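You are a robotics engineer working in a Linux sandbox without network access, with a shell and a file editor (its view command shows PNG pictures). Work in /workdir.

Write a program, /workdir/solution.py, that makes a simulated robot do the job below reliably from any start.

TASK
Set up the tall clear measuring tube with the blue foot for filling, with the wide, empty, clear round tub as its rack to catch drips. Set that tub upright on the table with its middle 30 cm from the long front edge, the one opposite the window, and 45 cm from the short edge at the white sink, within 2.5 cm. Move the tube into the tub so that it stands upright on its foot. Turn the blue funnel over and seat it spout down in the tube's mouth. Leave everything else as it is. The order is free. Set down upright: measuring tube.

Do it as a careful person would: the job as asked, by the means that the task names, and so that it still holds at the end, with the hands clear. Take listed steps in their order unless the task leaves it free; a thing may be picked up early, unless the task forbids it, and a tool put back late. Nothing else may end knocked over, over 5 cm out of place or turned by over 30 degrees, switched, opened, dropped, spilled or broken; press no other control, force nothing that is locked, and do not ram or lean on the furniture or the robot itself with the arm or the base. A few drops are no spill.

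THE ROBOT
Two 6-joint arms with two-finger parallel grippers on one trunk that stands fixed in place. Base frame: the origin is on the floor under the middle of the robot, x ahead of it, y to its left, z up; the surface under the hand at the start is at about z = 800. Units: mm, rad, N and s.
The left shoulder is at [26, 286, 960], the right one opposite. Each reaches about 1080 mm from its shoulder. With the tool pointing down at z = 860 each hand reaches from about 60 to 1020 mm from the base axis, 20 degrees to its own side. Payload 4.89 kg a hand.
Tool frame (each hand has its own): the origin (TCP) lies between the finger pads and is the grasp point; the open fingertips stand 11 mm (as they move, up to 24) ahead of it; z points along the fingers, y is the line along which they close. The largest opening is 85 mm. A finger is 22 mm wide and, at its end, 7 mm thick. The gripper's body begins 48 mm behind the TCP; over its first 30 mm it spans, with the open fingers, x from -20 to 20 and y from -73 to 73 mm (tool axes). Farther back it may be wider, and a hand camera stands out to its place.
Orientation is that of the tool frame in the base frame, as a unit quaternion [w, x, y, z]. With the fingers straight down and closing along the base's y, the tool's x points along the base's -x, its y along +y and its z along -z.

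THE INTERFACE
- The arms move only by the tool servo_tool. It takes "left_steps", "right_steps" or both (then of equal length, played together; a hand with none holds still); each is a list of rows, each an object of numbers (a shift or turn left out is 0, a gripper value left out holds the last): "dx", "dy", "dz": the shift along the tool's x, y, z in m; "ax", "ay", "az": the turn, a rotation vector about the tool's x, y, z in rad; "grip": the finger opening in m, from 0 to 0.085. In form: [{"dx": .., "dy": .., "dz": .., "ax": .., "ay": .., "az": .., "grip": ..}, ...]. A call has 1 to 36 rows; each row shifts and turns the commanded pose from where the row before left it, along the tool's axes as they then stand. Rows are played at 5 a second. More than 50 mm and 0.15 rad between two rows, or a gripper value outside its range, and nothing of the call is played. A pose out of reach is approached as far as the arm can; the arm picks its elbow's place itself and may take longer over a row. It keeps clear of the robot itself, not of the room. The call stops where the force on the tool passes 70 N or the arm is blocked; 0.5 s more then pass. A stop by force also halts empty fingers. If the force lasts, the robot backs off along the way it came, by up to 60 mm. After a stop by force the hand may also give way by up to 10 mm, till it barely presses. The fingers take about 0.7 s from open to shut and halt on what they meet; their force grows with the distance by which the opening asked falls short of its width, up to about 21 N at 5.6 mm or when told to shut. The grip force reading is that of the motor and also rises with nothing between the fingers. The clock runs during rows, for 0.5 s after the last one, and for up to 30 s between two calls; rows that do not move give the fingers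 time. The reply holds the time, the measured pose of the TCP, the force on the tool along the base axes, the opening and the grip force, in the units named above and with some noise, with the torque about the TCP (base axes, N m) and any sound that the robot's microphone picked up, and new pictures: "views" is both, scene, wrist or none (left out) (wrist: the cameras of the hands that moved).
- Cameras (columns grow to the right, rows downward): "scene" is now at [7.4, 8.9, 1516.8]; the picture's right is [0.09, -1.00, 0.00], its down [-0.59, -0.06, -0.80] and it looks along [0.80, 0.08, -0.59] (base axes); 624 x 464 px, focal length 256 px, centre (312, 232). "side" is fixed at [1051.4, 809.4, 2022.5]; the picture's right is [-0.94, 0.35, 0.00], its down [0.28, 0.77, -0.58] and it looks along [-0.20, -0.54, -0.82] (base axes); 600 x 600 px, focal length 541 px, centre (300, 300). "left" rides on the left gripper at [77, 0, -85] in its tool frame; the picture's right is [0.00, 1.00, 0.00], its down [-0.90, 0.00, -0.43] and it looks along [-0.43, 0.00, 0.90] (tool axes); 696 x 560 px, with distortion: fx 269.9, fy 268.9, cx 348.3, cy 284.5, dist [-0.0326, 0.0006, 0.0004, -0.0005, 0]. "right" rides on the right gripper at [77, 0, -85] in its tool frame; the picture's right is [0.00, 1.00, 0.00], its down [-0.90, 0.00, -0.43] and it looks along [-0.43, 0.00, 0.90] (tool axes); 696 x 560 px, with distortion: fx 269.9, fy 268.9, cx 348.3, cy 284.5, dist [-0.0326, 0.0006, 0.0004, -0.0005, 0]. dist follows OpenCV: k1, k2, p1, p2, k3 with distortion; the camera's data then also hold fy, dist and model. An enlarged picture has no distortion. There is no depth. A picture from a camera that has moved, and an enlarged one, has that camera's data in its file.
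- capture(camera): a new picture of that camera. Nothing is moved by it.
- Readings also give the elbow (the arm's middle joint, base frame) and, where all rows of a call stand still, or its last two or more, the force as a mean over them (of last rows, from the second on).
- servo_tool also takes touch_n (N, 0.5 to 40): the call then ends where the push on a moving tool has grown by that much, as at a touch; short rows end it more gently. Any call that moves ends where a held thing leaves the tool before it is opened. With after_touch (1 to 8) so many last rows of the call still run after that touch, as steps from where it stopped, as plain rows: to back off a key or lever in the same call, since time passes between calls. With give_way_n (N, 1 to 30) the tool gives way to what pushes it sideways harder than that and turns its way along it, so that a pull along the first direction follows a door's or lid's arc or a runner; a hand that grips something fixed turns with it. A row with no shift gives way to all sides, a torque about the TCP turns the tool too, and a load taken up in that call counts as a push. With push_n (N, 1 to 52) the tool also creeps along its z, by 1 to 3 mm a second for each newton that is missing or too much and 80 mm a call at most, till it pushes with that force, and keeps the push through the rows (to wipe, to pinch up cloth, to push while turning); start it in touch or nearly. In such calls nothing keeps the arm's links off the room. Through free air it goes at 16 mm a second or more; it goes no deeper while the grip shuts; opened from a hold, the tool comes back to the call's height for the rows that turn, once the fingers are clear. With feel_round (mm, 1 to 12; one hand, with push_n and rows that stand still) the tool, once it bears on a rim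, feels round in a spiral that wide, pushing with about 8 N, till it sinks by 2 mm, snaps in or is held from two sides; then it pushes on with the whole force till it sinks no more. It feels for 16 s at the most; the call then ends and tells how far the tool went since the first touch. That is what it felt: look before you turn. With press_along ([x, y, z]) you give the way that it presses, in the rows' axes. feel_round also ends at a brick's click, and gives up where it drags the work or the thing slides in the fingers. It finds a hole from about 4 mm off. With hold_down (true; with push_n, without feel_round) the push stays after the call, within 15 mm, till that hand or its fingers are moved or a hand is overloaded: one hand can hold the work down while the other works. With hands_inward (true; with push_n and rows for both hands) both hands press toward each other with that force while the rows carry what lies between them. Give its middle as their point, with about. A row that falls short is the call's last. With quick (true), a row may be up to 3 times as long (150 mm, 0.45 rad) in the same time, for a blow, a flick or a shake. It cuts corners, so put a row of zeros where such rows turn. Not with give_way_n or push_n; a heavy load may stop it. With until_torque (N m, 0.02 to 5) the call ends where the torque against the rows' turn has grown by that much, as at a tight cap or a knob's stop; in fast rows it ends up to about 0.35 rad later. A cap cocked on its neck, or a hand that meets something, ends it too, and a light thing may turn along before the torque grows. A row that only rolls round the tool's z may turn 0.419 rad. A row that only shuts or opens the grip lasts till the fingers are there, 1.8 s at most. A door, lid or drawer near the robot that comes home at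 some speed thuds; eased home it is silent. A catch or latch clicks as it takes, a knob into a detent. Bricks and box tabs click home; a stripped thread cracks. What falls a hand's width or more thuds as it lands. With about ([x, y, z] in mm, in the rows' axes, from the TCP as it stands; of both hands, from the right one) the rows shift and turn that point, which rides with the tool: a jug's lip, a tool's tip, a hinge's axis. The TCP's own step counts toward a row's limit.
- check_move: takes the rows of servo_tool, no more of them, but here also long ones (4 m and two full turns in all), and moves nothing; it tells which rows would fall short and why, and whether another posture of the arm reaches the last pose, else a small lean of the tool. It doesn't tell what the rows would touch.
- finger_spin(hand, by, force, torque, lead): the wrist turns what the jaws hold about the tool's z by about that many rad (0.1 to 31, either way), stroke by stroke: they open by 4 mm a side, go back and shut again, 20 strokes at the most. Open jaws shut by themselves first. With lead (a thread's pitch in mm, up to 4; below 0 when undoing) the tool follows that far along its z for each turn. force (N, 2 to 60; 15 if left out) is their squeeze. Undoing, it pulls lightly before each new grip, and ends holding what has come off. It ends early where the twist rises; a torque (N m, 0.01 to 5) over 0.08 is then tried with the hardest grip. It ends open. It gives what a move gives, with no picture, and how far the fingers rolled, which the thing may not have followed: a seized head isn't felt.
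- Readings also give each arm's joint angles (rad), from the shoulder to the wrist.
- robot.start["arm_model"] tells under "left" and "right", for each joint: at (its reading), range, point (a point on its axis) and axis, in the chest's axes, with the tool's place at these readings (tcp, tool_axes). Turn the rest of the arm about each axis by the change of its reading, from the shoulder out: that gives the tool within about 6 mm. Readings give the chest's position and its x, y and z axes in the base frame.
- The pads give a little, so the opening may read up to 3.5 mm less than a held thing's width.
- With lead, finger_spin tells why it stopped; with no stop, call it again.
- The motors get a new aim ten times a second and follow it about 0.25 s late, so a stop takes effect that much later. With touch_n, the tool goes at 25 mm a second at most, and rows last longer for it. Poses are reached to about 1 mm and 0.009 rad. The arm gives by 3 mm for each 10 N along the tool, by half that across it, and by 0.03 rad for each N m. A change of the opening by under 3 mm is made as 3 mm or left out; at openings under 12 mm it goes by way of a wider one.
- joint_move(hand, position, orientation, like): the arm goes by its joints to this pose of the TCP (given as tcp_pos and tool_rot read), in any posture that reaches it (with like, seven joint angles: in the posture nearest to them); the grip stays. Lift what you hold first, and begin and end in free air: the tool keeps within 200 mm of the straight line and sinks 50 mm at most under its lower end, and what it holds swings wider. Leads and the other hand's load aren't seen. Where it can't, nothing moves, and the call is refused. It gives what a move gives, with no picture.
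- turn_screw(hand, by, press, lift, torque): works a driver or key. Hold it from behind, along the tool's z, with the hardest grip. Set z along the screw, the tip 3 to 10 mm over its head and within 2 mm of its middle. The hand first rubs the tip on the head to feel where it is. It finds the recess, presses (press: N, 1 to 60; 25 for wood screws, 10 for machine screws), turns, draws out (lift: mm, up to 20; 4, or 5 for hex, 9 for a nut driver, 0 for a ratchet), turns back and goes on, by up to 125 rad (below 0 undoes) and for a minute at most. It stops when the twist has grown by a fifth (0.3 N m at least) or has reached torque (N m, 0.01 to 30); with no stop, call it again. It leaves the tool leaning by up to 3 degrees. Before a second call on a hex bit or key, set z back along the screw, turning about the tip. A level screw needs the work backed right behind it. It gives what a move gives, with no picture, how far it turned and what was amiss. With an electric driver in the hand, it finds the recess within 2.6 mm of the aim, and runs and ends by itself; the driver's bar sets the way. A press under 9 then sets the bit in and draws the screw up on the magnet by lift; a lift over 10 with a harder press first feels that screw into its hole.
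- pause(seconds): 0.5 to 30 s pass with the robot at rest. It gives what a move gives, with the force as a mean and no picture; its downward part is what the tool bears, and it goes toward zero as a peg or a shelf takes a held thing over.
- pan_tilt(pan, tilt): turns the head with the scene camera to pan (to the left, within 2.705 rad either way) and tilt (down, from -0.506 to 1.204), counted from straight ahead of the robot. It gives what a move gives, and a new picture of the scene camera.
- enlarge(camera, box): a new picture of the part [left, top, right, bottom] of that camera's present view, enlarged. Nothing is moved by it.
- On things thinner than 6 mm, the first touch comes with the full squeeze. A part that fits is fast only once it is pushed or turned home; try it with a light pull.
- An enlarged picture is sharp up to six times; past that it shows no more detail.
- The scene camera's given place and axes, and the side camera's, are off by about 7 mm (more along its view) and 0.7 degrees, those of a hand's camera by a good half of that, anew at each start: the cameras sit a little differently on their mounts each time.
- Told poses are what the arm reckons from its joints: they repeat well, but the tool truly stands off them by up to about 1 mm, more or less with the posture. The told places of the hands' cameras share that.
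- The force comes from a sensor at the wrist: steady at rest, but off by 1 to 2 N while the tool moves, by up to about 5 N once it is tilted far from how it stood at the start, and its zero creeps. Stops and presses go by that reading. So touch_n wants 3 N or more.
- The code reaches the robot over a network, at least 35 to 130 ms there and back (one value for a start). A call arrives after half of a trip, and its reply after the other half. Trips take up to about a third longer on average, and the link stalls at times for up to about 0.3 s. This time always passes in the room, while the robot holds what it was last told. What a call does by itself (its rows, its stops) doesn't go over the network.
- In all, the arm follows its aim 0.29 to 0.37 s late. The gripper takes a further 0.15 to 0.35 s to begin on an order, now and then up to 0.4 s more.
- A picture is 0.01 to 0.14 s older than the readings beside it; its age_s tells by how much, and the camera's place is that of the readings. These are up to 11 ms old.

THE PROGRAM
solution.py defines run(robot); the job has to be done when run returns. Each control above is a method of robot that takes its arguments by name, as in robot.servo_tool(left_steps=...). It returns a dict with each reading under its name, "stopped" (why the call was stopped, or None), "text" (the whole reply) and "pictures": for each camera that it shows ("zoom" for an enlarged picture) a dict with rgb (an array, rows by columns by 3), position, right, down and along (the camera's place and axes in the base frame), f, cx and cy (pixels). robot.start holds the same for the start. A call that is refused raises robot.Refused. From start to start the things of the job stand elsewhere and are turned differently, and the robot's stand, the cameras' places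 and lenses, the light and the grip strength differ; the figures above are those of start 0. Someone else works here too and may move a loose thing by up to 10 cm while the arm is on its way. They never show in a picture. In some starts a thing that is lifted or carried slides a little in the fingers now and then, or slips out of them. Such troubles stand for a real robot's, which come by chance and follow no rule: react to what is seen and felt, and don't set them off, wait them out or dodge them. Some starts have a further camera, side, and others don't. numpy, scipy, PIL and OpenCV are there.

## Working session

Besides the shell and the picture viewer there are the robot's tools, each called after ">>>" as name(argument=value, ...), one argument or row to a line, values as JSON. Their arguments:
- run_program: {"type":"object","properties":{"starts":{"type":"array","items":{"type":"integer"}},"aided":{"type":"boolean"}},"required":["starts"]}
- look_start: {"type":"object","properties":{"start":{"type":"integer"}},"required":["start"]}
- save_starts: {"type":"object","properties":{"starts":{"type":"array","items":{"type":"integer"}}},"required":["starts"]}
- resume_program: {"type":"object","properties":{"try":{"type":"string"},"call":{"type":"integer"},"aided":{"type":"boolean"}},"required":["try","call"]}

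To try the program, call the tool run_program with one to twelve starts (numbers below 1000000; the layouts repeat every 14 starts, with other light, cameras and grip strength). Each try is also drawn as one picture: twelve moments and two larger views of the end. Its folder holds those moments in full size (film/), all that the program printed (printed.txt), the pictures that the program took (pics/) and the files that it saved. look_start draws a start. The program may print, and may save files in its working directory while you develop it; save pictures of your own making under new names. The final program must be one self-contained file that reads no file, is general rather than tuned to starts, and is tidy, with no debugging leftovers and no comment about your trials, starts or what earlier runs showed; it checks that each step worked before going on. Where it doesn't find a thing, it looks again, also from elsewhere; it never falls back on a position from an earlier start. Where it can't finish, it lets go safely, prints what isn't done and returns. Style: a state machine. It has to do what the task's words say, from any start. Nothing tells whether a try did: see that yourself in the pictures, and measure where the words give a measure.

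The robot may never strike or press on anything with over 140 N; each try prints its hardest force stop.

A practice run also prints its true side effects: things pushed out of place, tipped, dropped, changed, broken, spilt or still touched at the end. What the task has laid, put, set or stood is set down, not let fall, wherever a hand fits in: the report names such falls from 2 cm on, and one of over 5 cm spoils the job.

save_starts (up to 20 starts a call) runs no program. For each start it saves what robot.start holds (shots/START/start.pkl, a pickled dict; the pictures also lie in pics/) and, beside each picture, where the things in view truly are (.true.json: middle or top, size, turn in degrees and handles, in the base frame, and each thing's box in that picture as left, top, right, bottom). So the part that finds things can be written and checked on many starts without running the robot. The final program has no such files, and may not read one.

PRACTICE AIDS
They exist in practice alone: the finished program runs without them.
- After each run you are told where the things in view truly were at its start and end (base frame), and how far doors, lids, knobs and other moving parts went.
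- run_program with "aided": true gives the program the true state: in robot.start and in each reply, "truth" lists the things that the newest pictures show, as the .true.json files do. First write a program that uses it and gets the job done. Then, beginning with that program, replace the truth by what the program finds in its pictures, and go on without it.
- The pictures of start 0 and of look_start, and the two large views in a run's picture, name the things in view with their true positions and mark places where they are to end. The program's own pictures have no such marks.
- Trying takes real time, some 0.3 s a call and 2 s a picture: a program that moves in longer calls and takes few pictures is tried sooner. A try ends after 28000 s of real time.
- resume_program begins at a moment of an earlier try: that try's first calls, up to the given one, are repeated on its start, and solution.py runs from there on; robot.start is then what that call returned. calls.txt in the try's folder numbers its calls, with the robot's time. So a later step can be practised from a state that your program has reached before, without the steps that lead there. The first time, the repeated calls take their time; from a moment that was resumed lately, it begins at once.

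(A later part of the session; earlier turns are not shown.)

```bash
cd /workdir && cat src/30_arm.py src/40_plan.py
```

```text
# ---------------------------------------------------------------- the arms

class Trouble(Exception):
    """A step did not go as planned; the job looks again and decides anew."""


class Link:
    """The robot, with its latest readings."""

    def __init__(self, robot):
        self.robot = robot
        self.readings = dict(robot.start)

    def call(self, control, **arguments):
        try:
            reply = getattr(self.robot, control)(**arguments)
        except self.robot.Refused as refusal:
            raise Trouble(f"{control} was refused: {refusal}") from refusal
        self.readings.update(reply)
        return reply


class Arm:
    """One arm: its kinematics, its bulk and its moves.

    The wrist has two postures. The plain one reaches farthest with the fingers down; the
    flipped one carries the wrist above the hand, so that level fingers get near the table.
    """

    MOVING = [0, 1, 3, 4, 5, 6]
    HAND = balls(([(0, y, -58) for y in (-55, -28, 0, 28, 55)], 22),
                 ([(0, 0, z) for z in (-100, -135, -170, -205)], 44),
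                 ((0, 0, -242), 52), ((85, 0, -95), 26), ((-48, 0, -90), 28))
    CAMERA = np.array([77.0, 0.0, -85.0])

    def __init__(self, link, name):
        self.link, self.name = link, name
        self.side = 1 if name == "left" else -1
        model = link.readings["arm_model"][name]
        points = np.array(model["point"])[self.MOVING]
        across = unit(model["axis"][1])
        self.limits = np.array(model["range"])[self.MOVING]
        self.base = points[0] + link.readings["chest position"]
        self.upper = np.linalg.norm(np.cross(points[2] - points[1], across))
        self.fore = np.linalg.norm(points[3] - points[2])
        self.offset = abs((points[4] - points[0]) @ across)
        self.wrist = abs((points[5] - points[4]) @ unit(model["axis"][5]))
        self.hand = abs((np.array(model["tcp"]) - points[4]) @ unit(model["axis"][6]))

    # -- readings

    @property
    def pose(self):
        w, x, y, z = self.link.readings[f"{self.name}_tool_rot"]
        return make_pose(Rotation.from_quat([x, y, z, w]).as_matrix(),
                         self.link.readings[f"{self.name}_tcp_pos"])

    @property
    def joints(self):
        return np.array(self.link.readings[f"{self.name}_joint angles"])[self.MOVING]

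    @property
    def flipped(self):
        return bool(self.joints[4] < 0)

    @property
    def opening(self):
        return self.link.readings[f"{self.name}_width"]

    # -- kinematics

    def forward(self, q):
        """The tool's pose, the elbow and the forearm's end at these joint angles."""
        ahead = level(-self.side * q[0])
        inward = -self.side * np.array([-ahead[1], ahead[0], 0.0])
        elbow = self.base + self.upper * (np.sin(q[1]) * ahead + np.cos(q[1]) * UP)
        end = elbow + self.fore * (np.sin(q[1] + q[2]) * ahead + np.cos(q[1] + q[2]) * UP)
        pitch = q[1] + q[2] - q[3]
        swivel = np.cos(pitch) * ahead - np.sin(pitch) * UP
        z = np.cos(q[4]) * inward - np.sin(q[4]) * (np.sin(pitch) * ahead + np.cos(pitch) * UP)
        axes = np.column_stack([-swivel, np.cross(swivel, z), z]) @ turn(-self.side * q[5] * UP)
        tcp = end + self.offset * inward + self.wrist * swivel + self.hand * z
        return make_pose(axes, tcp), elbow, end

    def solve(self, pose, flipped):
        """Joint angles for a tool pose, or None if it lies at or past the arm's limits."""
        x, z = pose[:3, 0], pose[:3, 2]
        centre = pose[:3, 3] - self.hand * z - self.base
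        distance = np.hypot(centre[0], centre[1])
        if distance < self.offset + 60:
            return None
        heading = np.arctan2(centre[1], centre[0]) + self.side * np.arcsin(self.offset / distance)
        ahead = level(heading)
        inward = -self.side * level(heading + np.pi / 2)
        bend = np.arccos(np.clip(z @ inward, -1, 1)) * (-1 if flipped else 1)
        if not 0.35 < abs(bend) < 2.75:
            return None
        pitch = np.arctan2(-(z @ ahead) / np.sin(bend), -z[2] / np.sin(bend))
        swivel = np.cos(pitch) * ahead - np.sin(pitch) * UP
        end = centre - self.wrist * swivel
        out, high = end @ ahead, end[2]
        cosine = (out ** 2 + high ** 2 - self.upper ** 2 - self.fore ** 2) / (2 * self.upper * self.fore)
        if abs(cosine) > 0.965:
            return None
        elbow = np.arccos(cosine)
        shoulder = np.arctan2(out, high) - np.arctan2(self.fore * np.sin(elbow),
                                                      self.upper + self.fore * cosine)
        wrist = (shoulder + elbow - pitch - self.limits[3, 0]) % (2 * np.pi) + self.limits[3, 0]
        roll = -self.side * np.arctan2(np.cross(x, swivel) @ z, -(swivel @ x))
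        q = np.array([-self.side * heading, shoulder, elbow, wrist, bend, roll])
        inside = np.all(q > self.limits[:, 0] + 0.03) and np.all(q < self.limits[:, 1] - 0.03)
        return q if inside else None

    def bulk(self, q, opening):
        """Balls that cover the forearm, the wrist and the hand, and balls for the fingers."""
        pose, elbow, end = self.forward(q)
        centre = pose[:3, 3] - self.hand * pose[:3, 2]
        inward = -self.side * level(np.pi / 2 - self.side * q[0])
        joint = end + self.offset * inward
        arm = balls((np.linspace(elbow, end, 7), 52), (np.linspace(end, joint, 3), 55),
                    ((joint + centre) / 2, 50))
        fingers = balls(([(0, side * (opening / 2 + 5), 4) for side in (-1, 1)], 12),
                        ([(0, side * (opening / 2 + 12), -24) for side in (-1, 1)], 16))
        return np.vstack([arm, moved_balls(pose, self.HAND)]), moved_balls(pose, fingers)

    # -- moves

    def follow(self, poses, step=45.0, swing=0.13, **options):
        """Play a finely sampled way with a soft start and end. Tell why it stopped, if it did."""
        poses = [self.pose] + list(poses)
        lengths = [max(np.linalg.norm(b[:3, 3] - a[:3, 3]) / step,
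                       np.linalg.norm(turn_between(a, b)) / swing, 1e-6)
                   for a, b in zip(poses, poses[1:])]
        marks = np.concatenate([[0], np.cumsum(lengths)])
        count = int(np.ceil(marks[-1])) + 2
        pace = np.minimum(1, np.minimum(np.arange(1, count + 1), np.arange(count, 0, -1)) / 3)
        while pace.sum() < marks[-1]:
            pace = np.insert(pace, len(pace) // 2, 1.0)
        rows, last = [], poses[0]
        for mark in np.cumsum(pace) / pace.sum() * marks[-1]:
            i = min(np.searchsorted(marks, mark, "right") - 1, len(lengths) - 1)
            part = (mark - marks[i]) / lengths[i]
            a, b = poses[i], poses[i + 1]
            here = make_pose(a[:3, :3] @ turn(part * turn_between(a, b)),
                             a[:3, 3] + part * (b[:3, 3] - a[:3, 3]))
            values = np.concatenate([last[:3, :3].T @ (here[:3, 3] - last[:3, 3]) / 1000,
                                     turn_between(last, here)])
            rows.append(dict(zip(("dx", "dy", "dz", "ax", "ay", "az"), values.tolist())))
            last = here
        for first in range(0, len(rows), 36):
            reply = self.link.call("servo_tool", **{f"{self.name}_steps": rows[first:first + 36]}, **options)
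            if reply["stopped"]:
                return reply["stopped"]
        miss = np.linalg.norm(self.pose[:3, 3] - poses[-1][:3, 3])
        if miss > 12 or np.linalg.norm(turn_between(self.pose, poses[-1])) > 0.06:
            return "it fell short of its aim"
        return None

    def go(self, poses, **options):
        stopped = self.follow(poses, **options)
        if stopped:
            raise Trouble(f"the {self.name} arm stopped: {stopped}")

    def glide(self, pose, step=20.0):
        """Go straight to a pose."""
        self.go([pose], step=step, swing=0.08)

    def feel(self, pose, step=2.0):
        """Go slowly and straight toward a pose. Tell whether something was met on the way."""
        return self.follow([pose], step=step, swing=0.02, touch_n=3.0) is not None

    def grip(self, *openings):
        """Set the fingers to these openings, one after the other."""
        rows = [row for opening in openings for row in ({"grip": opening / 1000}, {})]
        self.link.call("servo_tool", **{f"{self.name}_steps": rows + [{}]})

    def home(self, flipped):
        """A pose high up and off to the arm's own side."""
        if flipped:
            return make_pose(tool_axes(-0.3 * self.side, rad(25), True), (560, 330 * self.side, 1240))
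        return make_pose(tool_axes(0, rad(90)), (440, 340 * self.side, 1260))

    def flip(self):
        """From the home pose of one wrist posture to that of the other."""
        flipped = not self.flipped
        pose = self.home(flipped)
        x, y, z, w = Rotation.from_matrix(pose[:3, :3]).as_quat().tolist()
        self.link.call("joint_move", hand=self.name, position=pose[:3, 3].tolist(), orientation=[w, x, y, z],
                       like=np.insert(self.solve(pose, flipped), 2, 0.0).tolist())
        if self.flipped != flipped:
            raise Trouble(f"the {self.name} wrist did not change its posture")


# ---------------------------------------------------------------- planning

Plan = namedtuple("Plan", "arm flipped tool")
APPROACH, LIFT = 115.0, 140.0


def hover_height(target):
    """How far over its target a carried thing arrives. The turned funnel has nothing to pass."""
    return 60.0 if target[2, 2] < 0 else LIFT


def clear_of_table(tool):
    """The tool pose, drawn back far enough that the shut fingertips miss the table."""
    lowest = apply(tool, box((-11, 11), (-20, 20), (25,)))[:, 2].min()
    return backed(tool, max(0.0, TABLE_Z + 3 - lowest) / max(-tool[2, 2], 0.1))


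class Planner:
    """Chooses grips, viewpoints and ways that keep clear of all that is known."""

    def __init__(self, arms):
        self.arms = arms
        self.table = None
        self.poses = {}
        self.cups = []
        self.unsure = True

    def obstacles(self, arm, ignore=()):
        groups = [moved_balls(pose, thing.bulk) for thing, pose in self.poses.items() if thing not in ignore]
        groups += [moved_balls(pose, Cup.bulk) for pose in self.cups]
        for other in self.arms:
            if other is not arm:
                groups.extend(other.bulk(other.joints, other.opening))
        return np.vstack(groups)

    def headroom(self, group):
        """The least gap over the table and over the other things, which stand toward the window.

        While it is unsure where the things are, the whole table counts as being as high as the tube.
        """
        ground = np.full(len(group), Tube.height + 10 if self.unsure else 0.0)
        if self.table:
            inward = self.table.coordinates(group[:, :3])[1] + group[:, 3]
            ground = np.maximum(ground, np.interp(inward, [400, 430, 560], [0, 90, 280]))
        return float((group[:, 2] - group[:, 3] - ground - TABLE_Z).min())

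    def clearance(self, arm, q, obstacles, load=None):
        parts = list(arm.bulk(q, arm.opening)) + ([] if load is None else [moved_balls(arm.forward(q)[0], load)])
        group = np.vstack(parts)
        return min(self.headroom(group), gap_between(group, obstacles))

    def strain(self, arm, flipped, poses, opening, obstacles):
        """The cost of going straight through these tool poses, or None if that can't be done."""
        qs = [arm.solve(pose, flipped) for pose in poses]
        if any(q is None for q in qs) or np.abs(np.diff(qs, axis=0)).max(initial=0) > 1.5:
            return None
        gap = np.inf
        for q in qs:
            body, fingers = arm.bulk(q, opening)
            gap = min(gap, self.headroom(body), gap_between(np.vstack([body, fingers]), obstacles))
        if gap < 4:
            return None
        qs = np.array(qs)
        return (max(0, 40 - gap) / 20 + 3 * max(0, 0.9 - qs[:, 2].min()) + 2 * max(0, qs[:, 2].max() - 2.3)
                + 0.4 * np.abs(np.abs(qs[:, 4]) - np.pi / 2).max() ** 2 + 0.08 * np.abs(qs[:, 5]).max())

    def best_put(self, arm, flipped, thing, in_hand, target):
        """The cheapest tool pose that brings a held thing to the target, at any turn about its axis."""
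        obstacles = self.obstacles(arm, (thing, Tube) if target[2, 2] < 0 else (thing,))
        options = []
        for angle in HEADINGS:
            tool = spun(target, angle) @ np.linalg.inv(in_hand)
            way = [shifted(tool, UP * hover_height(target)), tool, backed(tool, APPROACH)]
            cost = self.strain(arm, flipped, way, thing.opening, obstacles)
            if cost is not None:
                options.append((cost, tool))
        return min(options, key=lambda option: option[0], default=(None, None))

    def best_grip(self, thing, target):
        """The arm, wrist posture and tool pose with which to take a thing to its target."""
        pose, grips = self.poses[thing], []
        for grasp, cost in thing.grasps():
            tool = clear_of_table(pose @ grasp)
            if np.linalg.norm(tool[:3, 3] - apply(pose, grasp[:3, 3])) < 13:
                lever = level_distance(tool[:3, 3], apply(pose, thing.middle))
                grips.append((tool, cost + lever / 25 + 4 * abs(tool[2, 1])))
        options = []
        for arm, flipped in itertools.product(self.arms, (False, True)):
            obstacles = self.obstacles(arm, (thing,))
            for tool, cost in grips:
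                way = [backed(tool, APPROACH), tool, shifted(tool, UP * LIFT)]
                strain = self.strain(arm, flipped, way, thing.opening, obstacles)
                if strain is not None:
                    options.append((cost + strain + 0.7 * (flipped != arm.flipped), Plan(arm, flipped, tool)))
        best, least, puts = None, np.inf, {}
        for cost, plan in sorted(options, key=lambda option: option[0]):
            if cost >= least:
                break
            in_hand = np.linalg.inv(plan.tool) @ pose
            kind = (plan.arm, plan.flipped, tuple(in_hand[:3, 2:].round(1).ravel()))
            if kind not in puts:
                puts[kind] = self.best_put(plan.arm, plan.flipped, thing, in_hand, target)[0]
            if puts[kind] is not None and cost + puts[kind] < least:
                best, least = plan, cost + puts[kind]
        if best is None:
            raise Trouble(f"no hand can take the {thing.name} where it lies")
        return best

    def free_spot(self, thing):
        """An upright pose near a thing, with room around it and away from the tub's place."""
        along, inward = np.meshgrid(np.arange(150, 800, 20.0), np.arange(90, 220, 20.0))
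        spots = self.table.point(along.ravel(), inward.ravel())
        taken = [self.table.goal] + [apply(pose, other.middle) for other, pose in self.poses.items()
                                     if other is not thing] + [pose[:3, 3] for pose in self.cups]
        room = cdist(spots[:, :2], np.array(taken)[:, :2]).min(axis=1)
        way = np.linalg.norm(spots - self.poses[thing][:3, 3], axis=1)
        return axis_pose(spots[np.argmax(np.minimum(room, 230) - 0.1 * way)])

    def best_view(self, arm, point, pitch, distance, heading=None, keep_off=()):
        """A tool pose near the wish from which the hand's camera sees the point past the fingers."""
        if heading is None:
            heading = np.arctan2(*(point - arm.base)[1::-1])
        obstacles, options = np.vstack([self.obstacles(arm), *keep_off]), []
        for swing, dip, farther in itertools.product(rad(np.arange(-60, 61, 15)), rad([0, -12, 12, -25, 25]),
                                                     (0, 70, 150, 300)):
            axes = tool_axes(heading + swing, pitch + dip, arm.flipped)
            tool = make_pose(axes, point - (distance + farther) * axes[:, 2] - axes @ arm.CAMERA)
            q = arm.solve(tool, arm.flipped)
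            if q is not None and self.clearance(arm, q, obstacles) > 30:
                strain = self.strain(arm, arm.flipped, [tool], arm.opening, obstacles)
                options.append((strain + 1.5 * abs(swing) + 1.5 * abs(dip) + farther / 150, tool))
        if not options:
            raise Trouble(f"the {arm.name} hand finds no place to look from")
        return min(options, key=lambda option: option[0])[1]

    def travel(self, arm, tool, flipped=None, held=None, in_hand=None):
        """Go through free air to a tool pose, by the shortest of a few ways that is clear."""
        if flipped is not None and flipped != arm.flipped:
            self.travel(arm, arm.home(arm.flipped))
            arm.flip()
        start, end = arm.joints, arm.solve(tool, arm.flipped)
        if end is None:
            raise Trouble(f"the {arm.name} arm can't reach where it should go")
        if np.abs(end - start).max() < 0.01:
            return None
        obstacles = self.obstacles(arm, (held,))
        load = None if held is None else moved_balls(in_hand, held.bulk)

        def clearance(q):
            return self.clearance(arm, q, obstacles, load)

        def beside(pose):
            ways = [shifted(pose, UP * rise) for rise in (80, 160, 260)]
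            ways += [shifted(backed(pose, back), UP * rise) for back in (80, 160) for rise in (0, 120, 240)]
            return [[]] + [[q] for q in (arm.solve(way, arm.flipped) for way in ways) if q is not None]

        home = arm.solve(arm.home(arm.flipped), arm.flipped)
        routes = [np.array([start] + first + middle + last + [end])
                  for first in beside(arm.pose) for middle in ([], [home]) for last in beside(tool)]
        routes.sort(key=lambda route: np.linalg.norm(np.diff(route, axis=0) * [2, 2, 1.5, 1, 1, 0.3], axis=1).sum())
        at_start, at_end = clearance(start) - 3, clearance(end) - 3
        for margin, route in itertools.product((40, 20, 8), routes):
            qs = np.vstack([np.linspace(a, b, int(np.abs(b - a).max() / 0.05) + 2)[1:]
                            for a, b in zip(route, route[1:])])
            if all(clearance(q) >= min(margin, at_start + 80 * np.abs(q - start).max(),
                                       at_end + 80 * np.abs(q - end).max()) for q in qs):
                poses = [arm.forward(q)[0] for q in qs[:-1]] + [tool]
                return arm.go(poses, step=45 if held is None else 32)
        raise Trouble(f"no clear way for the {arm.name} arm")

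    def go_home(self, arm):
        self.travel(arm, arm.home(arm.flipped))

    def withdraw(self, arm, thing):
        """Draw an empty hand back from a thing that may be anywhere near it, and then up."""
        obstacles = self.obstacles(arm, (thing,))
        for part, back in itertools.product((1, 0.7, 0.4), (APPROACH, APPROACH / 2, 0)):
            first = backed(arm.pose, back)
            second = shifted(first, UP * part * max(0.0, TABLE_Z + Tube.height + 90 - first[2, 3]))
            way = [first] + [shifted(first, share * (second[:3, 3] - first[:3, 3])) for share in (0.3, 0.6, 1)]
            if self.strain(arm, arm.flipped, way, arm.opening, obstacles) is not None:
                arm.glide(first)
                arm.glide(second, step=35)
                return
```

```bash
cd /workdir && cat src/70_job.py
```

```text
class Eyes:
    """The hands' cameras, with what is known of their mounts and their colour casts."""

    def __init__(self, link, arms):
        self.link, self.arms = link, arms
        self.mounts, self.casts = {}, {}

    def look(self, arm):
        picture = self.link.call("capture", camera=arm.name)["pictures"][arm.name]
        others = [group for other in self.arms if other is not arm for group in other.bulk(other.joints, other.opening)]
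        view = View(picture, arm.name, arm.pose, arm.opening, np.vstack(others))
        if self.mounts:
            self.correct(view)
        return view

    def learn(self, views):
        self.mounts = calibrate(views)
        for camera in self.mounts:
            self.casts[camera] = np.median(np.vstack([view.log_colour[view.free > 0][::20] for view in views
                                                      if view.camera == camera]), axis=0)
        for view in views:
            self.correct(view)

    def correct(self, view):
        view.place(self.mounts[view.camera])
        view.cast = self.casts[view.camera]
        view.mask(4)


# ---------------------------------------------------------------- the job

class State(Enum):
    SURVEY = auto()
    CHOOSE = auto()
    APPROACH = auto()
    GRIP = auto()
    CARRY = auto()
    AIM = auto()
    PUT = auto()
    SEAT = auto()
    INSPECT = auto()
    RECOVER = auto()
    END = auto()


# Places of each hand from which its camera covers the reachable top: x, y, z, heading and pitch in degrees.
VIEWPOINTS = {
    "left": [(660, 80, 1200, -45, 80), (860, 260, 1170, 10, 75), (870, 370, 1150, -60, 65), (720, 150, 1150, 40, 70)],
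    "right": [(470, -200, 1200, 45, 85), (560, -20, 1170, -30, 75), (560, -400, 1150, 70, 65), (630, -90, 1150, 20, 65)]}
FOUND, STILL_THERE = 0.6, 0.45
MOST_TROUBLES, MOST_STEPS = 14, 200


class Job:
    """The state machine. Each state is a method that does its step, checks it and names the next state."""

    def __init__(self, robot):
        self.link = Link(robot)
        self.arms = [Arm(self.link, "left"), Arm(self.link, "right")]
        self.eyes = Eyes(self.link, self.arms)
        self.planner = Planner(self.arms)
        self.poses = self.planner.poses
        self.troubles = 0
        self.thing = self.arm = None    # what is being moved, and by which arm
        self.aside = None               # where it goes, if not to its final place
        self.origin = None              # where it was picked up
        self.in_hand = None             # its pose in the tool frame, while it is held
        self.tool = None                # the tool pose at which it is to be set down

    def run(self):
        state = State.SURVEY
        for step in itertools.count():
            if state is State.END or self.troubles > MOST_TROUBLES + 4:
                break
            try:
                if step >= MOST_STEPS and state is State.CHOOSE:
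                    break
                state = getattr(self, state.name.lower())()
            except Trouble as trouble:
                print(f"{state.name.lower()}: {trouble}")
                self.troubles += 1
                state = State.RECOVER
        self.report()

    def report(self):
        steps = {"the tub is not at its place": self.tub_placed(), "the tube does not stand in the tub": self.tube_in_tub(),
                 "the funnel is not seated in the tube": self.funnel_seated()}
        undone = [words for words, done in steps.items() if not done]
        if self.planner.unsure:
            undone.append("the last state could not be checked")
        print("Not done: " + "; ".join(undone) if undone else "Done: the tub is placed, with the tube in it and the funnel seated.")

    # -- what holds

    def upright(self, thing):
        return thing in self.poses and angle_between(self.poses[thing][:3, 2], UP) < rad(6)

    def tub_placed(self):
        allowed = 19 if self.tube_in_tub() else 10
        return self.upright(Tub) and level_distance(self.poses[Tub][:3, 3], self.planner.table.goal) < allowed

    def tube_in_tub(self):
        return (self.upright(Tub) and self.upright(Tube)
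                and level_distance(self.poses[Tube][:3, 3], self.poses[Tub][:3, 3]) < Tub.floor_radius - 25)

    def mouth(self):
        return apply(self.poses[Tube], Tube.height * UP)

    def funnel_seated(self):
        if not self.upright(Tube) or Funnel not in self.poses:
            return False
        pose = self.poses[Funnel]
        return (angle_between(pose[:3, 2], -UP) < rad(14)
                and np.linalg.norm(apply(pose, Funnel.seat * UP) - self.mouth()) < 10)

    def holding(self):
        return self.in_hand is not None and self.arm.opening > self.thing.held_widths[0]

    def support(self):
        """The thing on which the one being moved is to rest, if any."""
        return None if self.aside is not None else {Tub: None, Tube: Tub, Funnel: Tube}[self.thing]

    def target(self):
        """The pose in which the thing is to be let go."""
        if self.aside is not None:
            return self.aside
        if self.thing is Tub:
            return axis_pose(self.planner.table.goal)
        if self.thing is Tube:
            return axis_pose(apply(self.poses[Tub], Tub.floor * UP))
        grip_height = 85.0 if self.in_hand is None else np.linalg.inv(self.in_hand)[2, 3]
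        return axis_pose(self.mouth() + UP * (grip_height + 18), -UP)

    # -- seeing

    def look_from(self, arm, tool, flipped=None):
        self.planner.travel(arm, tool, flipped)
        return self.eyes.look(arm)

    def look_at_stack(self, arm, place, keep_off=()):
        point = np.array([place[0], place[1], TABLE_Z + 150])
        return self.look_from(arm, self.planner.best_view(arm, point, rad(42), 440, keep_off=keep_off))

    def sweep(self, attempt):
        """Pictures from all viewpoints. Each further attempt looks from other places."""
        views, swing = [], rad([0, 25, -25][attempt % 3])
        for arm in self.arms:
            self.planner.go_home(arm)
        for arm in self.arms:
            for x, y, z, heading, pitch in VIEWPOINTS[arm.name]:
                tools = [make_pose(tool_axes(rad(heading) + swing, rad(pitch)), (x, y, z + rise)) for rise in (0, 60, 120)]
                free = [tool for tool in tools if (q := arm.solve(tool, False)) is not None
                        and self.planner.clearance(arm, q, self.planner.obstacles(arm)) > 35]
                if free:
                    views.append(self.look_from(arm, free[0], flipped=False))
            self.planner.go_home(arm)
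        return views

    def settled(self, thing, pose, views):
        """Fit a thing that rests on the table, or on the tub's floor."""
        if thing is Tube and pose[2, 2] > 0.99:
            inside = self.upright(Tub) and level_distance(pose[:3, 3], self.poses[Tub][:3, 3]) < Tub.floor_radius
            pose = shifted(pose, UP * (TABLE_Z + Tub.floor * inside - pose[2, 3]))
        return fit(thing, pose, views, ON_TABLE)

    def seated_fit(self, views):
        pose = axis_pose(self.mouth() + Funnel.seat * UP, -UP)
        return fit(Funnel, pose, views, FREE, make_pose(position=self.mouth()))

    def confirm(self, thing, views, within):
        """Make sure that a thing is still where it was, and give its pose as these views show it."""
        found = self.settled(thing, self.poses[thing], views)
        moved = np.linalg.norm(apply(found.pose, thing.middle) - apply(self.poses[thing], thing.middle))
        if found.quality < STILL_THERE or moved > within:
            raise Trouble(f"the {thing.name} is not seen where it should be")
        return found.pose

    def find_in_hand(self, views):
        """Make sure that the thing is still held, and find how it now sits between the fingers."""
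        if not self.holding():
            raise Trouble(f"the {self.thing.name} is no longer in the hand")
        tool = self.arm.pose
        found = fit(self.thing, tool @ self.in_hand, views, BETWEEN_FINGERS, tool)
        if found.quality < FOUND:
            slides = [make_pose(turn([0, tilt, 0]), self.in_hand[:3, 2] * slide)
                      for tilt in rad([0, -8, 8, -18, 18, -32, 32]) for slide in (0, -15, 15)]
            fits = [fit(self.thing, tool @ slide @ self.in_hand, views, BETWEEN_FINGERS, tool) for slide in slides]
            best = max(fits, key=lambda one: one.quality * min(1, one.seen / max(found.seen, 1)))
            found = best if best.quality > found.quality + 0.15 else found
        if found.quality < 0.35:
            raise Trouble(f"it can't be seen how the {self.thing.name} sits in the hand")
        self.in_hand = np.linalg.inv(tool) @ found.pose

    # -- the states

    def survey(self):
        """Find the table and the three things."""
        self.planner.unsure = True
        views = self.sweep(self.troubles)
        if self.planner.table is None:
            self.eyes.learn(views)
            self.planner.table = find_table(views)
        search = Search(views, self.planner.table)
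        self.planner.cups = [one.pose for one in search.fits(Cup, [(0, 0)]) if one.quality > STILL_THERE]
        for thing in (Tub, Tube, Funnel):
            fits = [self.settled(thing, one.pose, views) for one in search.fits(thing, thing.rests)]
            if thing is Funnel and self.upright(Tube):
                fits.append(self.seated_fit(views))
            best = max(fits, key=lambda one: one.quality, default=None)
            if best is None or best.quality < FOUND:
                raise Trouble(f"the {thing.name} is not found")
            self.poses[thing] = best.pose
        self.planner.unsure = False
        return State.CHOOSE

    def choose(self):
        """Decide what to move next. Whatever is in the way is first set aside."""
        self.aside = None
        if not self.tub_placed():
            self.thing, others = Tub, (Funnel, Tube)
        elif not self.tube_in_tub():
            self.thing, others = Tube, (Funnel,)
        elif not self.funnel_seated():
            self.thing, others = Funnel, ()
        else:
            return State.END
        room = np.vstack([moved_balls(self.poses[Tub], Tub.bulk), moved_balls(axis_pose(self.planner.table.goal), Tub.bulk)])
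        for other in others:
            in_tub = level_distance(self.poses[other][:3, 3], self.poses[Tub][:3, 3]) < 70
            blocks = self.thing is Tub and gap_between(moved_balls(self.poses[other], other.bulk), room[len(Tub.bulk):]) < 8
            if in_tub or blocks:
                self.thing, self.aside = other, self.planner.free_spot(other)
                break
        return State.APPROACH

    def approach(self):
        """Bring the open fingers around the thing, looking on the way that it has not been moved."""
        thing, planner = self.thing, self.planner
        plan = planner.best_grip(thing, self.target())
        self.arm = arm = plan.arm
        grasp = np.linalg.inv(self.poses[thing]) @ plan.tool
        self.confirm(thing, [self.look_from(arm, planner.best_view(
            arm, apply(self.poses[thing], thing.middle), rad(65), 400))], within=12)
        arm.grip(thing.opening)
        self.poses[thing] = self.confirm(thing, [self.look_from(arm, backed(plan.tool, APPROACH), plan.flipped)], within=12)
        tool = self.poses[thing] @ grasp
        for back in (70, 35, 0):
            arm.glide(backed(tool, back))
            self.confirm(thing, [self.eyes.look(arm)], within=12)
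        return State.GRIP

    def grip(self):
        thing, arm = self.thing, self.arm
        self.origin = self.poses[thing]
        arm.grip(0)
        if not thing.held_widths[0] < arm.opening < thing.held_widths[1]:
            raise Trouble(f"the fingers shut to {arm.opening:.0f} mm, which does not fit the {thing.name}")
        self.in_hand = np.linalg.inv(arm.pose) @ self.origin
        arm.glide(shifted(arm.pose, UP * LIFT), step=15)
        self.find_in_hand([self.eyes.look(arm)])
        return State.CARRY

    def carry(self):
        thing, arm, target = self.thing, self.arm, self.target()
        self.tool = self.planner.best_put(arm, arm.flipped, thing, self.in_hand, target)[1]
        if self.tool is None:
            raise Trouble(f"the {thing.name} can't be set down as it sits in the hand")
        self.planner.travel(arm, shifted(self.tool, UP * hover_height(target)), held=thing, in_hand=self.in_hand)
        return State.AIM

    def aim(self):
        """With the other hand watching, bring the thing just over its target."""
        thing, arm = self.thing, self.arm
        watcher = next(other for other in self.arms if other is not arm)
        keep_off = [group for tool in (self.tool, backed(self.tool, APPROACH))
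                    for group in arm.bulk(arm.solve(tool, arm.flipped), thing.opening)]
        self.poses[thing] = arm.pose @ self.in_hand
        watched = self.look_at_stack(watcher, self.target()[:3, 3], keep_off)
        for last in (False, True):
            self.find_in_hand([watched, self.eyes.look(arm)])
            if self.support():
                self.confirm(self.support(), [watched], within=10)
            tool = righted(arm.pose @ self.in_hand, self.target()) @ np.linalg.inv(self.in_hand)
            if np.linalg.norm(turn_between(self.tool, tool)) > rad(12) or arm.solve(tool, arm.flipped) is None:
                arm.glide(shifted(arm.pose, UP * max(0, self.tool[2, 3] + hover_height(self.target()) - arm.pose[2, 3])))
                self.planner.go_home(watcher)
                return State.CARRY
            self.tool = tool
            arm.glide(shifted(tool, UP * (34 if self.support() is Tube else 20)), step=15)
            if not last:
                watched = self.eyes.look(watcher)
        return State.SEAT if self.support() is Tube else State.PUT

    def put(self):
        """Lower the thing till it stands, and let go."""
        arm = self.arm
        touched = arm.feel(shifted(self.tool, -14 * UP))
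        if not self.holding():
            raise Trouble(f"the {self.thing.name} is no longer in the hand")
        if not touched or arm.pose[2, 3] > self.tool[2, 3] + 14:
            raise Trouble(f"the {self.thing.name} did not touch down where it should")
        self.poses[self.thing] = righted(arm.pose @ self.in_hand, self.target())
        self.in_hand = None
        arm.grip(self.thing.opening)
        arm.glide(backed(arm.pose, APPROACH))
        return State.INSPECT

    def seat(self):
        """Lead the spout into the mouth, and let the cone sink on the parting fingers till the tube has it."""
        arm = self.arm
        arm.feel(self.tool, step=3)
        if not self.holding():
            raise Trouble("the funnel is no longer in the hand")
        if arm.pose[2, 3] > self.tool[2, 3] + 8:
            raise Trouble("the spout did not enter the tube")
        self.poses[Funnel] = axis_pose(self.mouth() + Funnel.seat * UP, -UP)
        self.in_hand = None
        arm.grip(*np.arange(arm.opening + 3, 47, 4))
        arm.glide(shifted(self.tool, -30 * UP), step=2)
        arm.grip(72)
        arm.glide(backed(arm.pose, APPROACH))
        return State.INSPECT

    def inspect(self):
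        """Look with both hands at what has been set down, and at what it stands on."""
        place = self.poses[self.thing][:3, 3]
        views = [self.look_at_stack(arm, place) for arm in sorted(self.arms, key=lambda arm: arm is self.arm)]
        stack = [self.thing] if self.aside is not None else [Tub, Tube, Funnel][:[Tub, Tube, Funnel].index(self.thing) + 1]
        for thing in stack:
            if thing is Funnel and self.aside is None:
                found = self.seated_fit(views)
                if found.quality < STILL_THERE:
                    raise Trouble("the funnel is not seen in the tube")
                self.poses[Funnel] = found.pose
            else:
                self.poses[thing] = self.confirm(thing, views, within=20)
        for arm in self.arms:
            self.planner.go_home(arm)
        return State.CHOOSE

    def recover(self):
        """Put back what is held, draw the hand away, and look at everything anew."""
        arm = self.arm
        self.link.call("pause", seconds=1.5)
        if self.holding() and self.aside is not self.origin:
            self.aside = self.origin
            arm.glide(shifted(arm.pose, 50 * UP))
            return State.CARRY
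        if self.holding():
            arm.feel(shifted(arm.pose, UP * (TABLE_Z - arm.pose[2, 3])), step=5)
        self.in_hand = None
        if arm is not None:
            arm.grip(self.thing.opening)
            self.planner.withdraw(arm, self.thing)
            arm.grip(85)
            self.arm = None
        self.planner.unsure = True
        if self.troubles < MOST_TROUBLES:
            return State.SURVEY
        for arm in self.arms:
            self.planner.go_home(arm)
        return State.END


def run(robot):
    Job(robot).run()
```

```bash
cd /workdir && cat src/50_view.py src/55_table.py src/60_fit.py
```

```text
# ---------------------------------------------------------------- pictures

def box(xs, ys, zs):
    return np.array(list(itertools.product(xs, ys, zs)), float)


def gripper_parts(opening):
    """Corner points, in the tool frame, of convex parts that cover the gripper."""
    half = opening / 2
    tip = 25 - 12 * (opening / 85) ** 2
    parts = [box((-24, 24), (-44, 44), (-80, -46))]
    for side in (-1, 1):
        joint = box((-17, 17), (side * half, side * (half + 27)), (tip - 58, tip - 40))
        parts.append(box((-12, 12), (side * half, side * (half + 13)), (tip - 44, tip)))
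        parts.append(np.vstack([joint, box((-20, 20), (side * 7, side * 22), (-72, -52))]))
        parts.append(np.vstack([joint, box((-17, 17), (side * 30, side * (56 + half / 2.4)), (-90, -62))]))
    return parts


def fill_hull(mask, pixels, value=1):
    hull = cv2.convexHull(np.round(np.clip(pixels, -4000, 4000) * 16).astype(np.int32))
    cv2.fillConvexPoly(mask, hull, value, cv2.LINE_8, 4)


def blur(image, sigma):
    return cv2.GaussianBlur(image, (0, 0), sigma)


class View:
    """One picture with its camera, and the part of it that the robot leaves free."""

    def __init__(self, picture, camera, tool=None, opening=85.0, others=()):
        self.camera, self.tool, self.opening, self.others = camera, tool, opening, others
        self.centre = np.array([picture["cx"], picture["cy"]], float)
        self.focal = np.array([picture["f"], picture.get("fy", picture["f"])], float)
        self.rgb = np.ascontiguousarray(picture["rgb"])
        if picture.get("dist") is not None:
            matrix = np.array([[self.focal[0], 0, self.centre[0] - 0.5],
                               [0, self.focal[1], self.centre[1] - 0.5], [0, 0, 1]])
            self.rgb = cv2.undistort(self.rgb, matrix, np.array(picture["dist"], float))
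        axes = np.column_stack([picture[key] for key in ("right", "down", "along")])
        self.told = make_pose(Rotation.from_matrix(axes).as_matrix(), picture["position"])
        self.cast = np.zeros(3, np.float32)
        self.place(np.zeros(6))
        self.mask(14)

    def place(self, mount):
        """Correct the camera's told place by a shift and a turn in its own axes."""
        self.pose = self.told @ make_pose(turn(mount[3:]), mount[:3])
        self.position = self.pose[:3, 3]

    def mask(self, margin):
        hidden = np.zeros(self.rgb.shape[:2], np.uint8)
        if self.tool is not None:
            for part in gripper_parts(self.opening):
                fill_hull(hidden, self.project(apply(self.tool, part)))
        for ball in self.others:
            if self.depth(ball[:3]) > 2 * ball[3]:
                fill_hull(hidden, self.project(ball[:3] + ring(1.2 * ball[3], 0, 12) @ self.pose[:3, :3].T))
        hidden[[0, -1]] = hidden[:, [0, -1]] = 1
        self.free = 1 - cv2.dilate(hidden, np.ones((2 * margin + 1,) * 2, np.uint8)).astype(np.float32)

    def depth(self, points):
        return (np.asarray(points) - self.position) @ self.pose[:3, 2]

    def project(self, points):
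        local = (np.asarray(points) - self.position) @ self.pose[:3, :3]
        return local[..., :2] / np.maximum(local[..., 2:], 5.0) * self.focal + self.centre - 0.5

    def rays(self, pixels):
        local = (np.asarray(pixels) + 0.5 - self.centre) / self.focal
        return np.concatenate([local, np.ones_like(local[..., :1])], -1) @ self.pose[:3, :3].T

    def on_plane(self, pixels, height):
        rays = self.rays(pixels)
        return self.position + rays * (height - self.position[2]) / np.minimum(rays[..., 2:], -1e-3)

    def sample(self, image, points):
        """The image's values where these points show, and zero outside it."""
        pixels = self.project(points).astype(np.float32)
        pixels[self.depth(points) < 5] = -9
        values = cv2.remap(image, pixels.reshape(-1, pixels.shape[-2], 2), None, cv2.INTER_LINEAR)
        return values.reshape(pixels.shape[:-1] + image.shape[2:])

    @cached_property
    def log_colour(self):
        return np.log(self.rgb.astype(np.float32) + 8)

    @cached_property
    def cues(self):
        """Pictures of how blue, how milky, and how much paler than its surroundings each pixel is."""
        colour = blur(self.log_colour, 0.7) - self.cast
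        colour -= np.median(colour[::4, ::4][self.free[::4, ::4] > 0])
        red, green, blue = np.moveaxis(colour, -1, 0)
        off_hue = np.maximum(np.abs(green - red - 0.46 * (blue - red)) - 0.03, 0)
        blueness = blue - red - 2 * off_hue + 0.2 * np.clip(blue, -0.3, 0.5)
        blueness *= np.clip((250 - self.rgb[..., 0].astype(np.float32)) / 50, 0, 1)
        milky = colour.min(-1)
        pale = cv2.morphologyEx(milky, cv2.MORPH_TOPHAT, np.ones((25, 25), np.uint8))
        return {"blue": np.clip((blueness - 0.15) / 0.6, 0, 1), "red": np.clip(2 * (red - green - 0.7), 0, 1),
                "milky": milky, "pale": np.clip(pale / 0.35, 0, 1)}


# ---------------------------------------------------------------- the table and the cameras' mounts

CELL = 2.5
GRID = np.stack(np.broadcast_arrays(*np.meshgrid(np.arange(190, 1400, CELL), np.arange(-700, 700, CELL)),
                                    TABLE_Z), -1)


def top_view(view):
    """The picture's fine pattern as laid on the table's plane, and where it is seen well."""
    colour = view.sample(view.log_colour, GRID)
    steep = np.linalg.norm(GRID - view.position, axis=-1) < 2.1 * (view.position[2] - TABLE_Z)
    return blur(colour, 0.8) - blur(colour, 5), (view.sample(view.free, GRID) > 0.99) & steep


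def match_patches(first, second, reach, half=12):
    """Places of patches in one top view, their shifts in the other, and how sharply those are fixed."""
    (pattern, seen), (other, seen_too) = first, second
    size = half + reach
    usable = cv2.erode((seen & seen_too).astype(np.uint8), np.ones((2 * size + 1,) * 2, np.uint8), borderValue=0)
    for row, column in np.argwhere(usable[::18, ::18]) * 18:
        scores = cv2.matchTemplate(other[row - size:row + size + 1, column - size:column + size + 1],
                                   pattern[row - half:row + half + 1, column - half:column + half + 1],
                                   cv2.TM_CCOEFF_NORMED)
        _, best, _, (x, y) = cv2.minMaxLoc(scores)
        if best < 0.72 or not (0 < x < 2 * reach and 0 < y < 2 * reach):
            continue
        s = scores[y - 1:y + 2, x - 1:x + 2]
        mixed = (s[0, 2] + s[2, 0] - s[0, 0] - s[2, 2]) / 4
        bend = np.array([[2 * best - s[1, 0] - s[1, 2], mixed], [mixed, 2 * best - s[0, 1] - s[2, 1]]])
        if np.linalg.eigvalsh(bend)[0] > 0.006:
            shift = np.linalg.solve(bend, [(s[1, 2] - s[1, 0]) / 2, (s[2, 1] - s[0, 1]) / 2]) + [x - reach, y - reach]
            yield GRID[row, column], np.append(shift * CELL, 0), np.linalg.cholesky(bend / (1.05 - best)).T


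def calibrate(views):
    """Find how each camera sits on its mount, so that all views agree on the table's pattern."""
    cameras = sorted({view.camera for view in views})
    spread = np.tile([4.0] * 3 + [0.008] * 3, len(cameras))

    def place(values):
        mounts = dict(zip(cameras, (values * spread).reshape(-1, 6)))
        for view in views:
            view.place(mounts[view.camera])
        return mounts

    def misfits(values):
        place(values)
        return np.vstack([np.einsum("nij,nj->ni", weights, (a.on_plane(in_a, TABLE_Z) - b.on_plane(in_b, TABLE_Z))[:, :2])
                          for a, b, in_a, in_b, weights in pairs])

    values = np.zeros(len(spread))
    for reach, scales in ((15, (6, 2)), (4, (1, 0.5))):
        place(values)
        tops = [top_view(view) for view in views]
        pairs = []
        for (a, top_a), (b, top_b) in itertools.combinations(zip(views, tops), 2):
            found = list(match_patches(top_a, top_b, reach))
            if found and np.linalg.norm(a.position - b.position) > 50:
                points, shifts, weights = map(np.array, zip(*found))
                pairs.append((a, b, a.project(points), b.project(points + shifts), weights))
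        if sum(len(pair[2]) for pair in pairs) < 60:
            raise Trouble("too little of the table's pattern is in view")
        for scale in scales:
            values = least_squares(lambda v: np.append(misfits(v), 0.3 * v), values, loss="cauchy", f_scale=scale).x
    return place(values)


def rough_table(views):
    """The right-angled wedge, its corner toward the robot, in which the views agree best."""
    total = own = count = 0
    for view in views:
        pattern, seen = top_view(view)
        pattern *= (seen / np.sqrt(blur((pattern ** 2).sum(-1), 2) + 1e-4))[..., None]
        total, own, count = total + pattern, own + (pattern ** 2).sum(-1), count + seen
    agreement = ((total ** 2).sum(-1) - own) / np.maximum(count * (count - 1), 1)
    votes = blur((agreement - 0.25) * np.clip(count - 1, 0, 3), 1.5)[::2, ::2].ravel()
    points, options = GRID[::2, ::2].reshape(-1, 3), []
    for heading in rad(np.arange(0, 90, 0.5)):
        origin = Table((0, 0), heading)
        cells = np.round(np.array(origin.coordinates(points)) / 6).astype(int)
        low = cells.min(axis=1)
        sums = np.zeros(cells.max(axis=1) - low + 1)
        np.add.at(sums, tuple(cells - low[:, None]), votes)
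        sums = sums[::-1, ::-1].cumsum(0).cumsum(1)[::-1, ::-1]
        corner = origin.point(*(np.unravel_index(sums.argmax(), sums.shape) + low - 0.5) * 6)
        options.append((sums.max(), Table(corner, heading)))
    return max(options, key=lambda option: option[0])[1]


def find_table(views):
    """The table's corner and edges, from the step in colour at its outline.

    The edges are rounded, so the outline lies a little under the top. The table's cover hangs
    over the front edge and stands out from it.
    """
    rough, drop, overhang = rough_table(views), 10 * UP, 6.0
    lengths, offsets = np.arange(20, 900, 5.0), np.arange(-60, 61.0)
    strips = []
    for axis in (0, 1):
        grid = np.meshgrid(offsets, lengths)
        points = rough.point(grid[axis], grid[1 - axis]) - drop
        strip = np.zeros(points.shape[:2], np.float32)
        for view in views:
            if rough.coordinates(view.position)[axis] > -30:
                colour = blur(view.sample(view.log_colour, points), 1.5)
                gleam = cv2.morphologyEx(colour.mean(-1), cv2.MORPH_TOPHAT, np.ones((1, 21), np.uint8))
                usable = ((view.sample(view.free, points) > 0.99) & (cv2.dilate(gleam, np.ones((1, 21))) < 0.12)
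                          & (np.linalg.norm(points - view.position, axis=-1) < 750))
                step = np.linalg.norm(np.gradient(colour, axis=1), axis=-1)
                strip += usable * (step / (step + 0.04) - 0.2)
        strips.append(strip)
    options = []
    for slope in np.arange(-0.07, 0.07, 0.001):
        score, shifts = 0, []
        for strip, sign in zip(strips, (1, -1)):
            columns = np.round(np.arange(len(offsets)) + sign * slope * (lengths[:, None] - 300)).astype(int)
            sums = np.take_along_axis(strip, np.clip(columns, 0, len(offsets) - 1), 1).sum(0)
            score += sums.max()
            shifts.append(offsets[sums.argmax()] - sign * slope * 300)
        options.append((score, Table(rough.point(shifts[0], shifts[1] + overhang), rough.heading + slope)))
    return max(options, key=lambda option: option[0])[1]


# ---------------------------------------------------------------- finding the things

Fit = namedtuple("Fit", "pose quality seen")
ON_TABLE = np.array([30, 30, 0, 0, 0, 0.3])
FREE = np.array([15, 15, 15, 0.15, 0.15, 0.15])
BETWEEN_FINGERS = np.array([10, 1.5, 10, 0.02, 0.25, 0.05])


def outline(thing, pose, view):
    """For each part: its cue, points on its outline in this view, and their outward directions."""
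    parts = [(cue, apply(pose, points)) for cue, points in thing.parts]
    hulls = [(cue, points[cv2.convexHull(view.project(points).astype(np.float32), returnPoints=False).ravel()])
             for cue, points in parts if view.depth(points).min() > 15]
    for cue, hull in hulls:
        hull = np.vstack([hull, hull[:1]])
        corners = view.project(hull)
        sides = np.diff(corners, axis=0)
        marks = np.concatenate([[0], np.cumsum(np.linalg.norm(sides, axis=1))])
        spots = np.linspace(0, marks[-1], int(marks[-1] / np.clip(marks[-1] / 120, 2.5, 8)) + 1, endpoint=False)
        i = np.searchsorted(marks, spots, "right") - 1
        part = (spots - marks[i]) / (marks[i + 1] - marks[i])
        nearness = np.column_stack([1 - part, part]) / np.column_stack([view.depth(hull[i]), view.depth(hull[i + 1])])
        points = (nearness[:, :1] * hull[i] + nearness[:, 1:] * hull[i + 1]) / nearness.sum(1, keepdims=True)
        normals = sides[i, ::-1] * [1, -1] / (marks[i + 1] - marks[i])[:, None]
        keep = np.ones(len(points), bool)
        for _, other in hulls:
            polygon = view.project(other).astype(np.float32)
            keep &= [cv2.pointPolygonTest(polygon, pixel.tolist(), False) < 0
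                     for pixel in view.project(points) + 2 * normals]
        yield cue, points[keep], normals[keep]


def edges(thing, pose, view, reach):
    """Outline points in sight, their outward directions, and the offset and strength of the edge near each."""
    for cue, points, normals in outline(thing, pose, view):
        seen = view.sample(view.free, points[None])[0] > 0.99 if len(points) else []
        if not np.any(seen):
            continue
        points, normals = points[seen], normals[seen]
        spans = np.clip(reach * view.focal[0] / view.depth(points), 1.5, 30)
        offsets = np.linspace(-1, 1, 25) * spans[:, None]
        pixels = view.project(points)[:, None] + offsets[..., None] * normals[:, None]
        inner, outer = (cv2.remap(view.cues[cue], (pixels + side * normals[:, None]).astype(np.float32), None,
                                  cv2.INTER_LINEAR, borderMode=cv2.BORDER_REPLICATE) for side in (-1.5, 1.5))
        steps = (inner - outer) / {"blue": 0.5, "milky": 0.15}[cue]
        best = np.argmax(steps * np.exp(-np.linspace(-1, 1, 25) ** 2), axis=1)[:, None]
        yield (points, normals, np.take_along_axis(offsets, best, 1)[:, 0],
               np.clip(np.take_along_axis(steps, best, 1)[:, 0], 0, 1))


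def fit(thing, pose, views, spread, frame=None, reaches=(10, 6, 4, 3, 2)):
    """Move a pose till the thing's outline lies on edges in all views.

    spread tells how freely it may shift along and turn about the axes of frame. The quality is the
    mean strength of the edges at the end, and seen is the number of outline points in sight.
    """
    frame = make_pose(position=pose[:3, 3]) if frame is None else frame
    total = np.zeros(6)
    for reach in reaches:
        rows, offsets, strengths, scales = [], [], [], []
        for view in views:
            for points, normals, offset, strength in edges(thing, pose, view, reach):
                zoom = view.focal[0] / view.depth(points)
                outward = normals @ view.pose[:3, :2].T
                slant = (outward * (points - view.position)).sum(1) / view.depth(points)
                push = (outward - np.outer(slant, view.pose[:3, 2])) * zoom[:, None]
                rows.append(np.hstack([push @ frame[:3, :3], np.cross(points - frame[:3, 3], push) @ frame[:3, :3]]))
                offsets.append(offset)
                strengths.append(strength)
                scales.append(np.hypot(0.8, 0.3 * reach * zoom))
        if not rows:
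            return Fit(pose, 0.0, 0)
        rows, offsets, strengths, scales = map(np.concatenate, (rows, offsets, strengths, scales))
        rows, step = rows * spread, np.zeros(6)
        for _ in range(6):
            weights = 0.2 * strengths ** 2 / (scales ** 2 + (offsets - rows @ step) ** 2)
            step = np.linalg.solve(rows.T * weights @ rows + np.eye(6), rows.T * weights @ offsets - total)
        total += step
        twist = step * spread
        pose = frame @ make_pose(turn(twist[3:]), twist[:3]) @ np.linalg.inv(frame) @ pose
    close = np.abs(offsets - rows @ step) < 1.5 * scales
    return Fit(pose, float(np.mean(strengths * close)), len(strengths))


def likeness(thing, pose, views):
    """How well the cues agree with the thing's marks at this pose."""
    score = 0.0
    for cue, points, weight in thing.marks:
        points = apply(pose, points)[None]
        total = sum(view.sample(view.cues[cue] * view.free, points).sum() for view in views)
        score += weight * total / (1 + sum(view.sample(view.free, points).sum() for view in views))
    return score


class Search:
    """Looks for things all over the table, in cells that hold the mean of each cue over the views."""

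    SIZE = 5.0

    def __init__(self, views, table):
        self.views, self.layers = views, {}
        self.table = table
        self.grid = table.point(*np.meshgrid(np.arange(-150, 1400, self.SIZE), np.arange(-150, 750, self.SIZE),
                                             indexing="ij"))

    def layer(self, cue, height):
        if (cue, height) not in self.layers:
            points = self.grid + UP * height * self.SIZE
            total = count = 0
            for view in self.views:
                both = view.sample(np.dstack([view.cues[cue] * view.free, view.free]), points)
                total, count = total + both[..., 0], count + both[..., 1]
            self.layers[cue, height] = total / (count + 0.2 * len(self.views))
        return self.layers[cue, height]

    def likely(self, thing, tilt, height, count=3):
        """The poses of this tilt in which the thing's marks agree best with the cells."""
        headings = HEADINGS if tilt % 180 else HEADINGS[:1]
        rests = [make_pose(turn(UP * heading) @ turn([0, rad(tilt), 0]), UP * height) for heading in headings]
        scores = np.zeros((len(rests),) + self.grid.shape[:2], np.float32)
        into_cells = np.column_stack([self.table.along, self.table.inward, UP]) / self.SIZE
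        for score, rest in zip(scores, rests):
            for cue, points, weight in thing.marks:
                for along, inward, up in np.round(apply(rest, points) @ into_cells).astype(int):
                    score += np.roll(self.layer(cue, max(up, 0)), (-along, -inward), (0, 1)) * (weight / len(points))
        scores[:, np.min(self.table.coordinates(self.grid), axis=0) < -40] = -9
        for _ in range(count):
            rest, along, inward = np.unravel_index(scores.argmax(), scores.shape)
            yield shifted(rests[rest], self.grid[along, inward])
            near = np.linalg.norm(self.grid - self.grid[along, inward], axis=-1) < 40
            scores[np.ix_((rest + np.arange(-2, 3)) % len(rests), *map(np.unique, np.nonzero(near)))] = -9

    def fits(self, thing, rests):
        """The fits that begin at the likely poses and end where the marks still speak for the thing."""
        found = [fit(thing, pose, self.views, ON_TABLE) for rest in rests for pose in self.likely(thing, *rest)]
        return [one for one in found if likeness(thing, one.pose, self.views) > 0.16]
```

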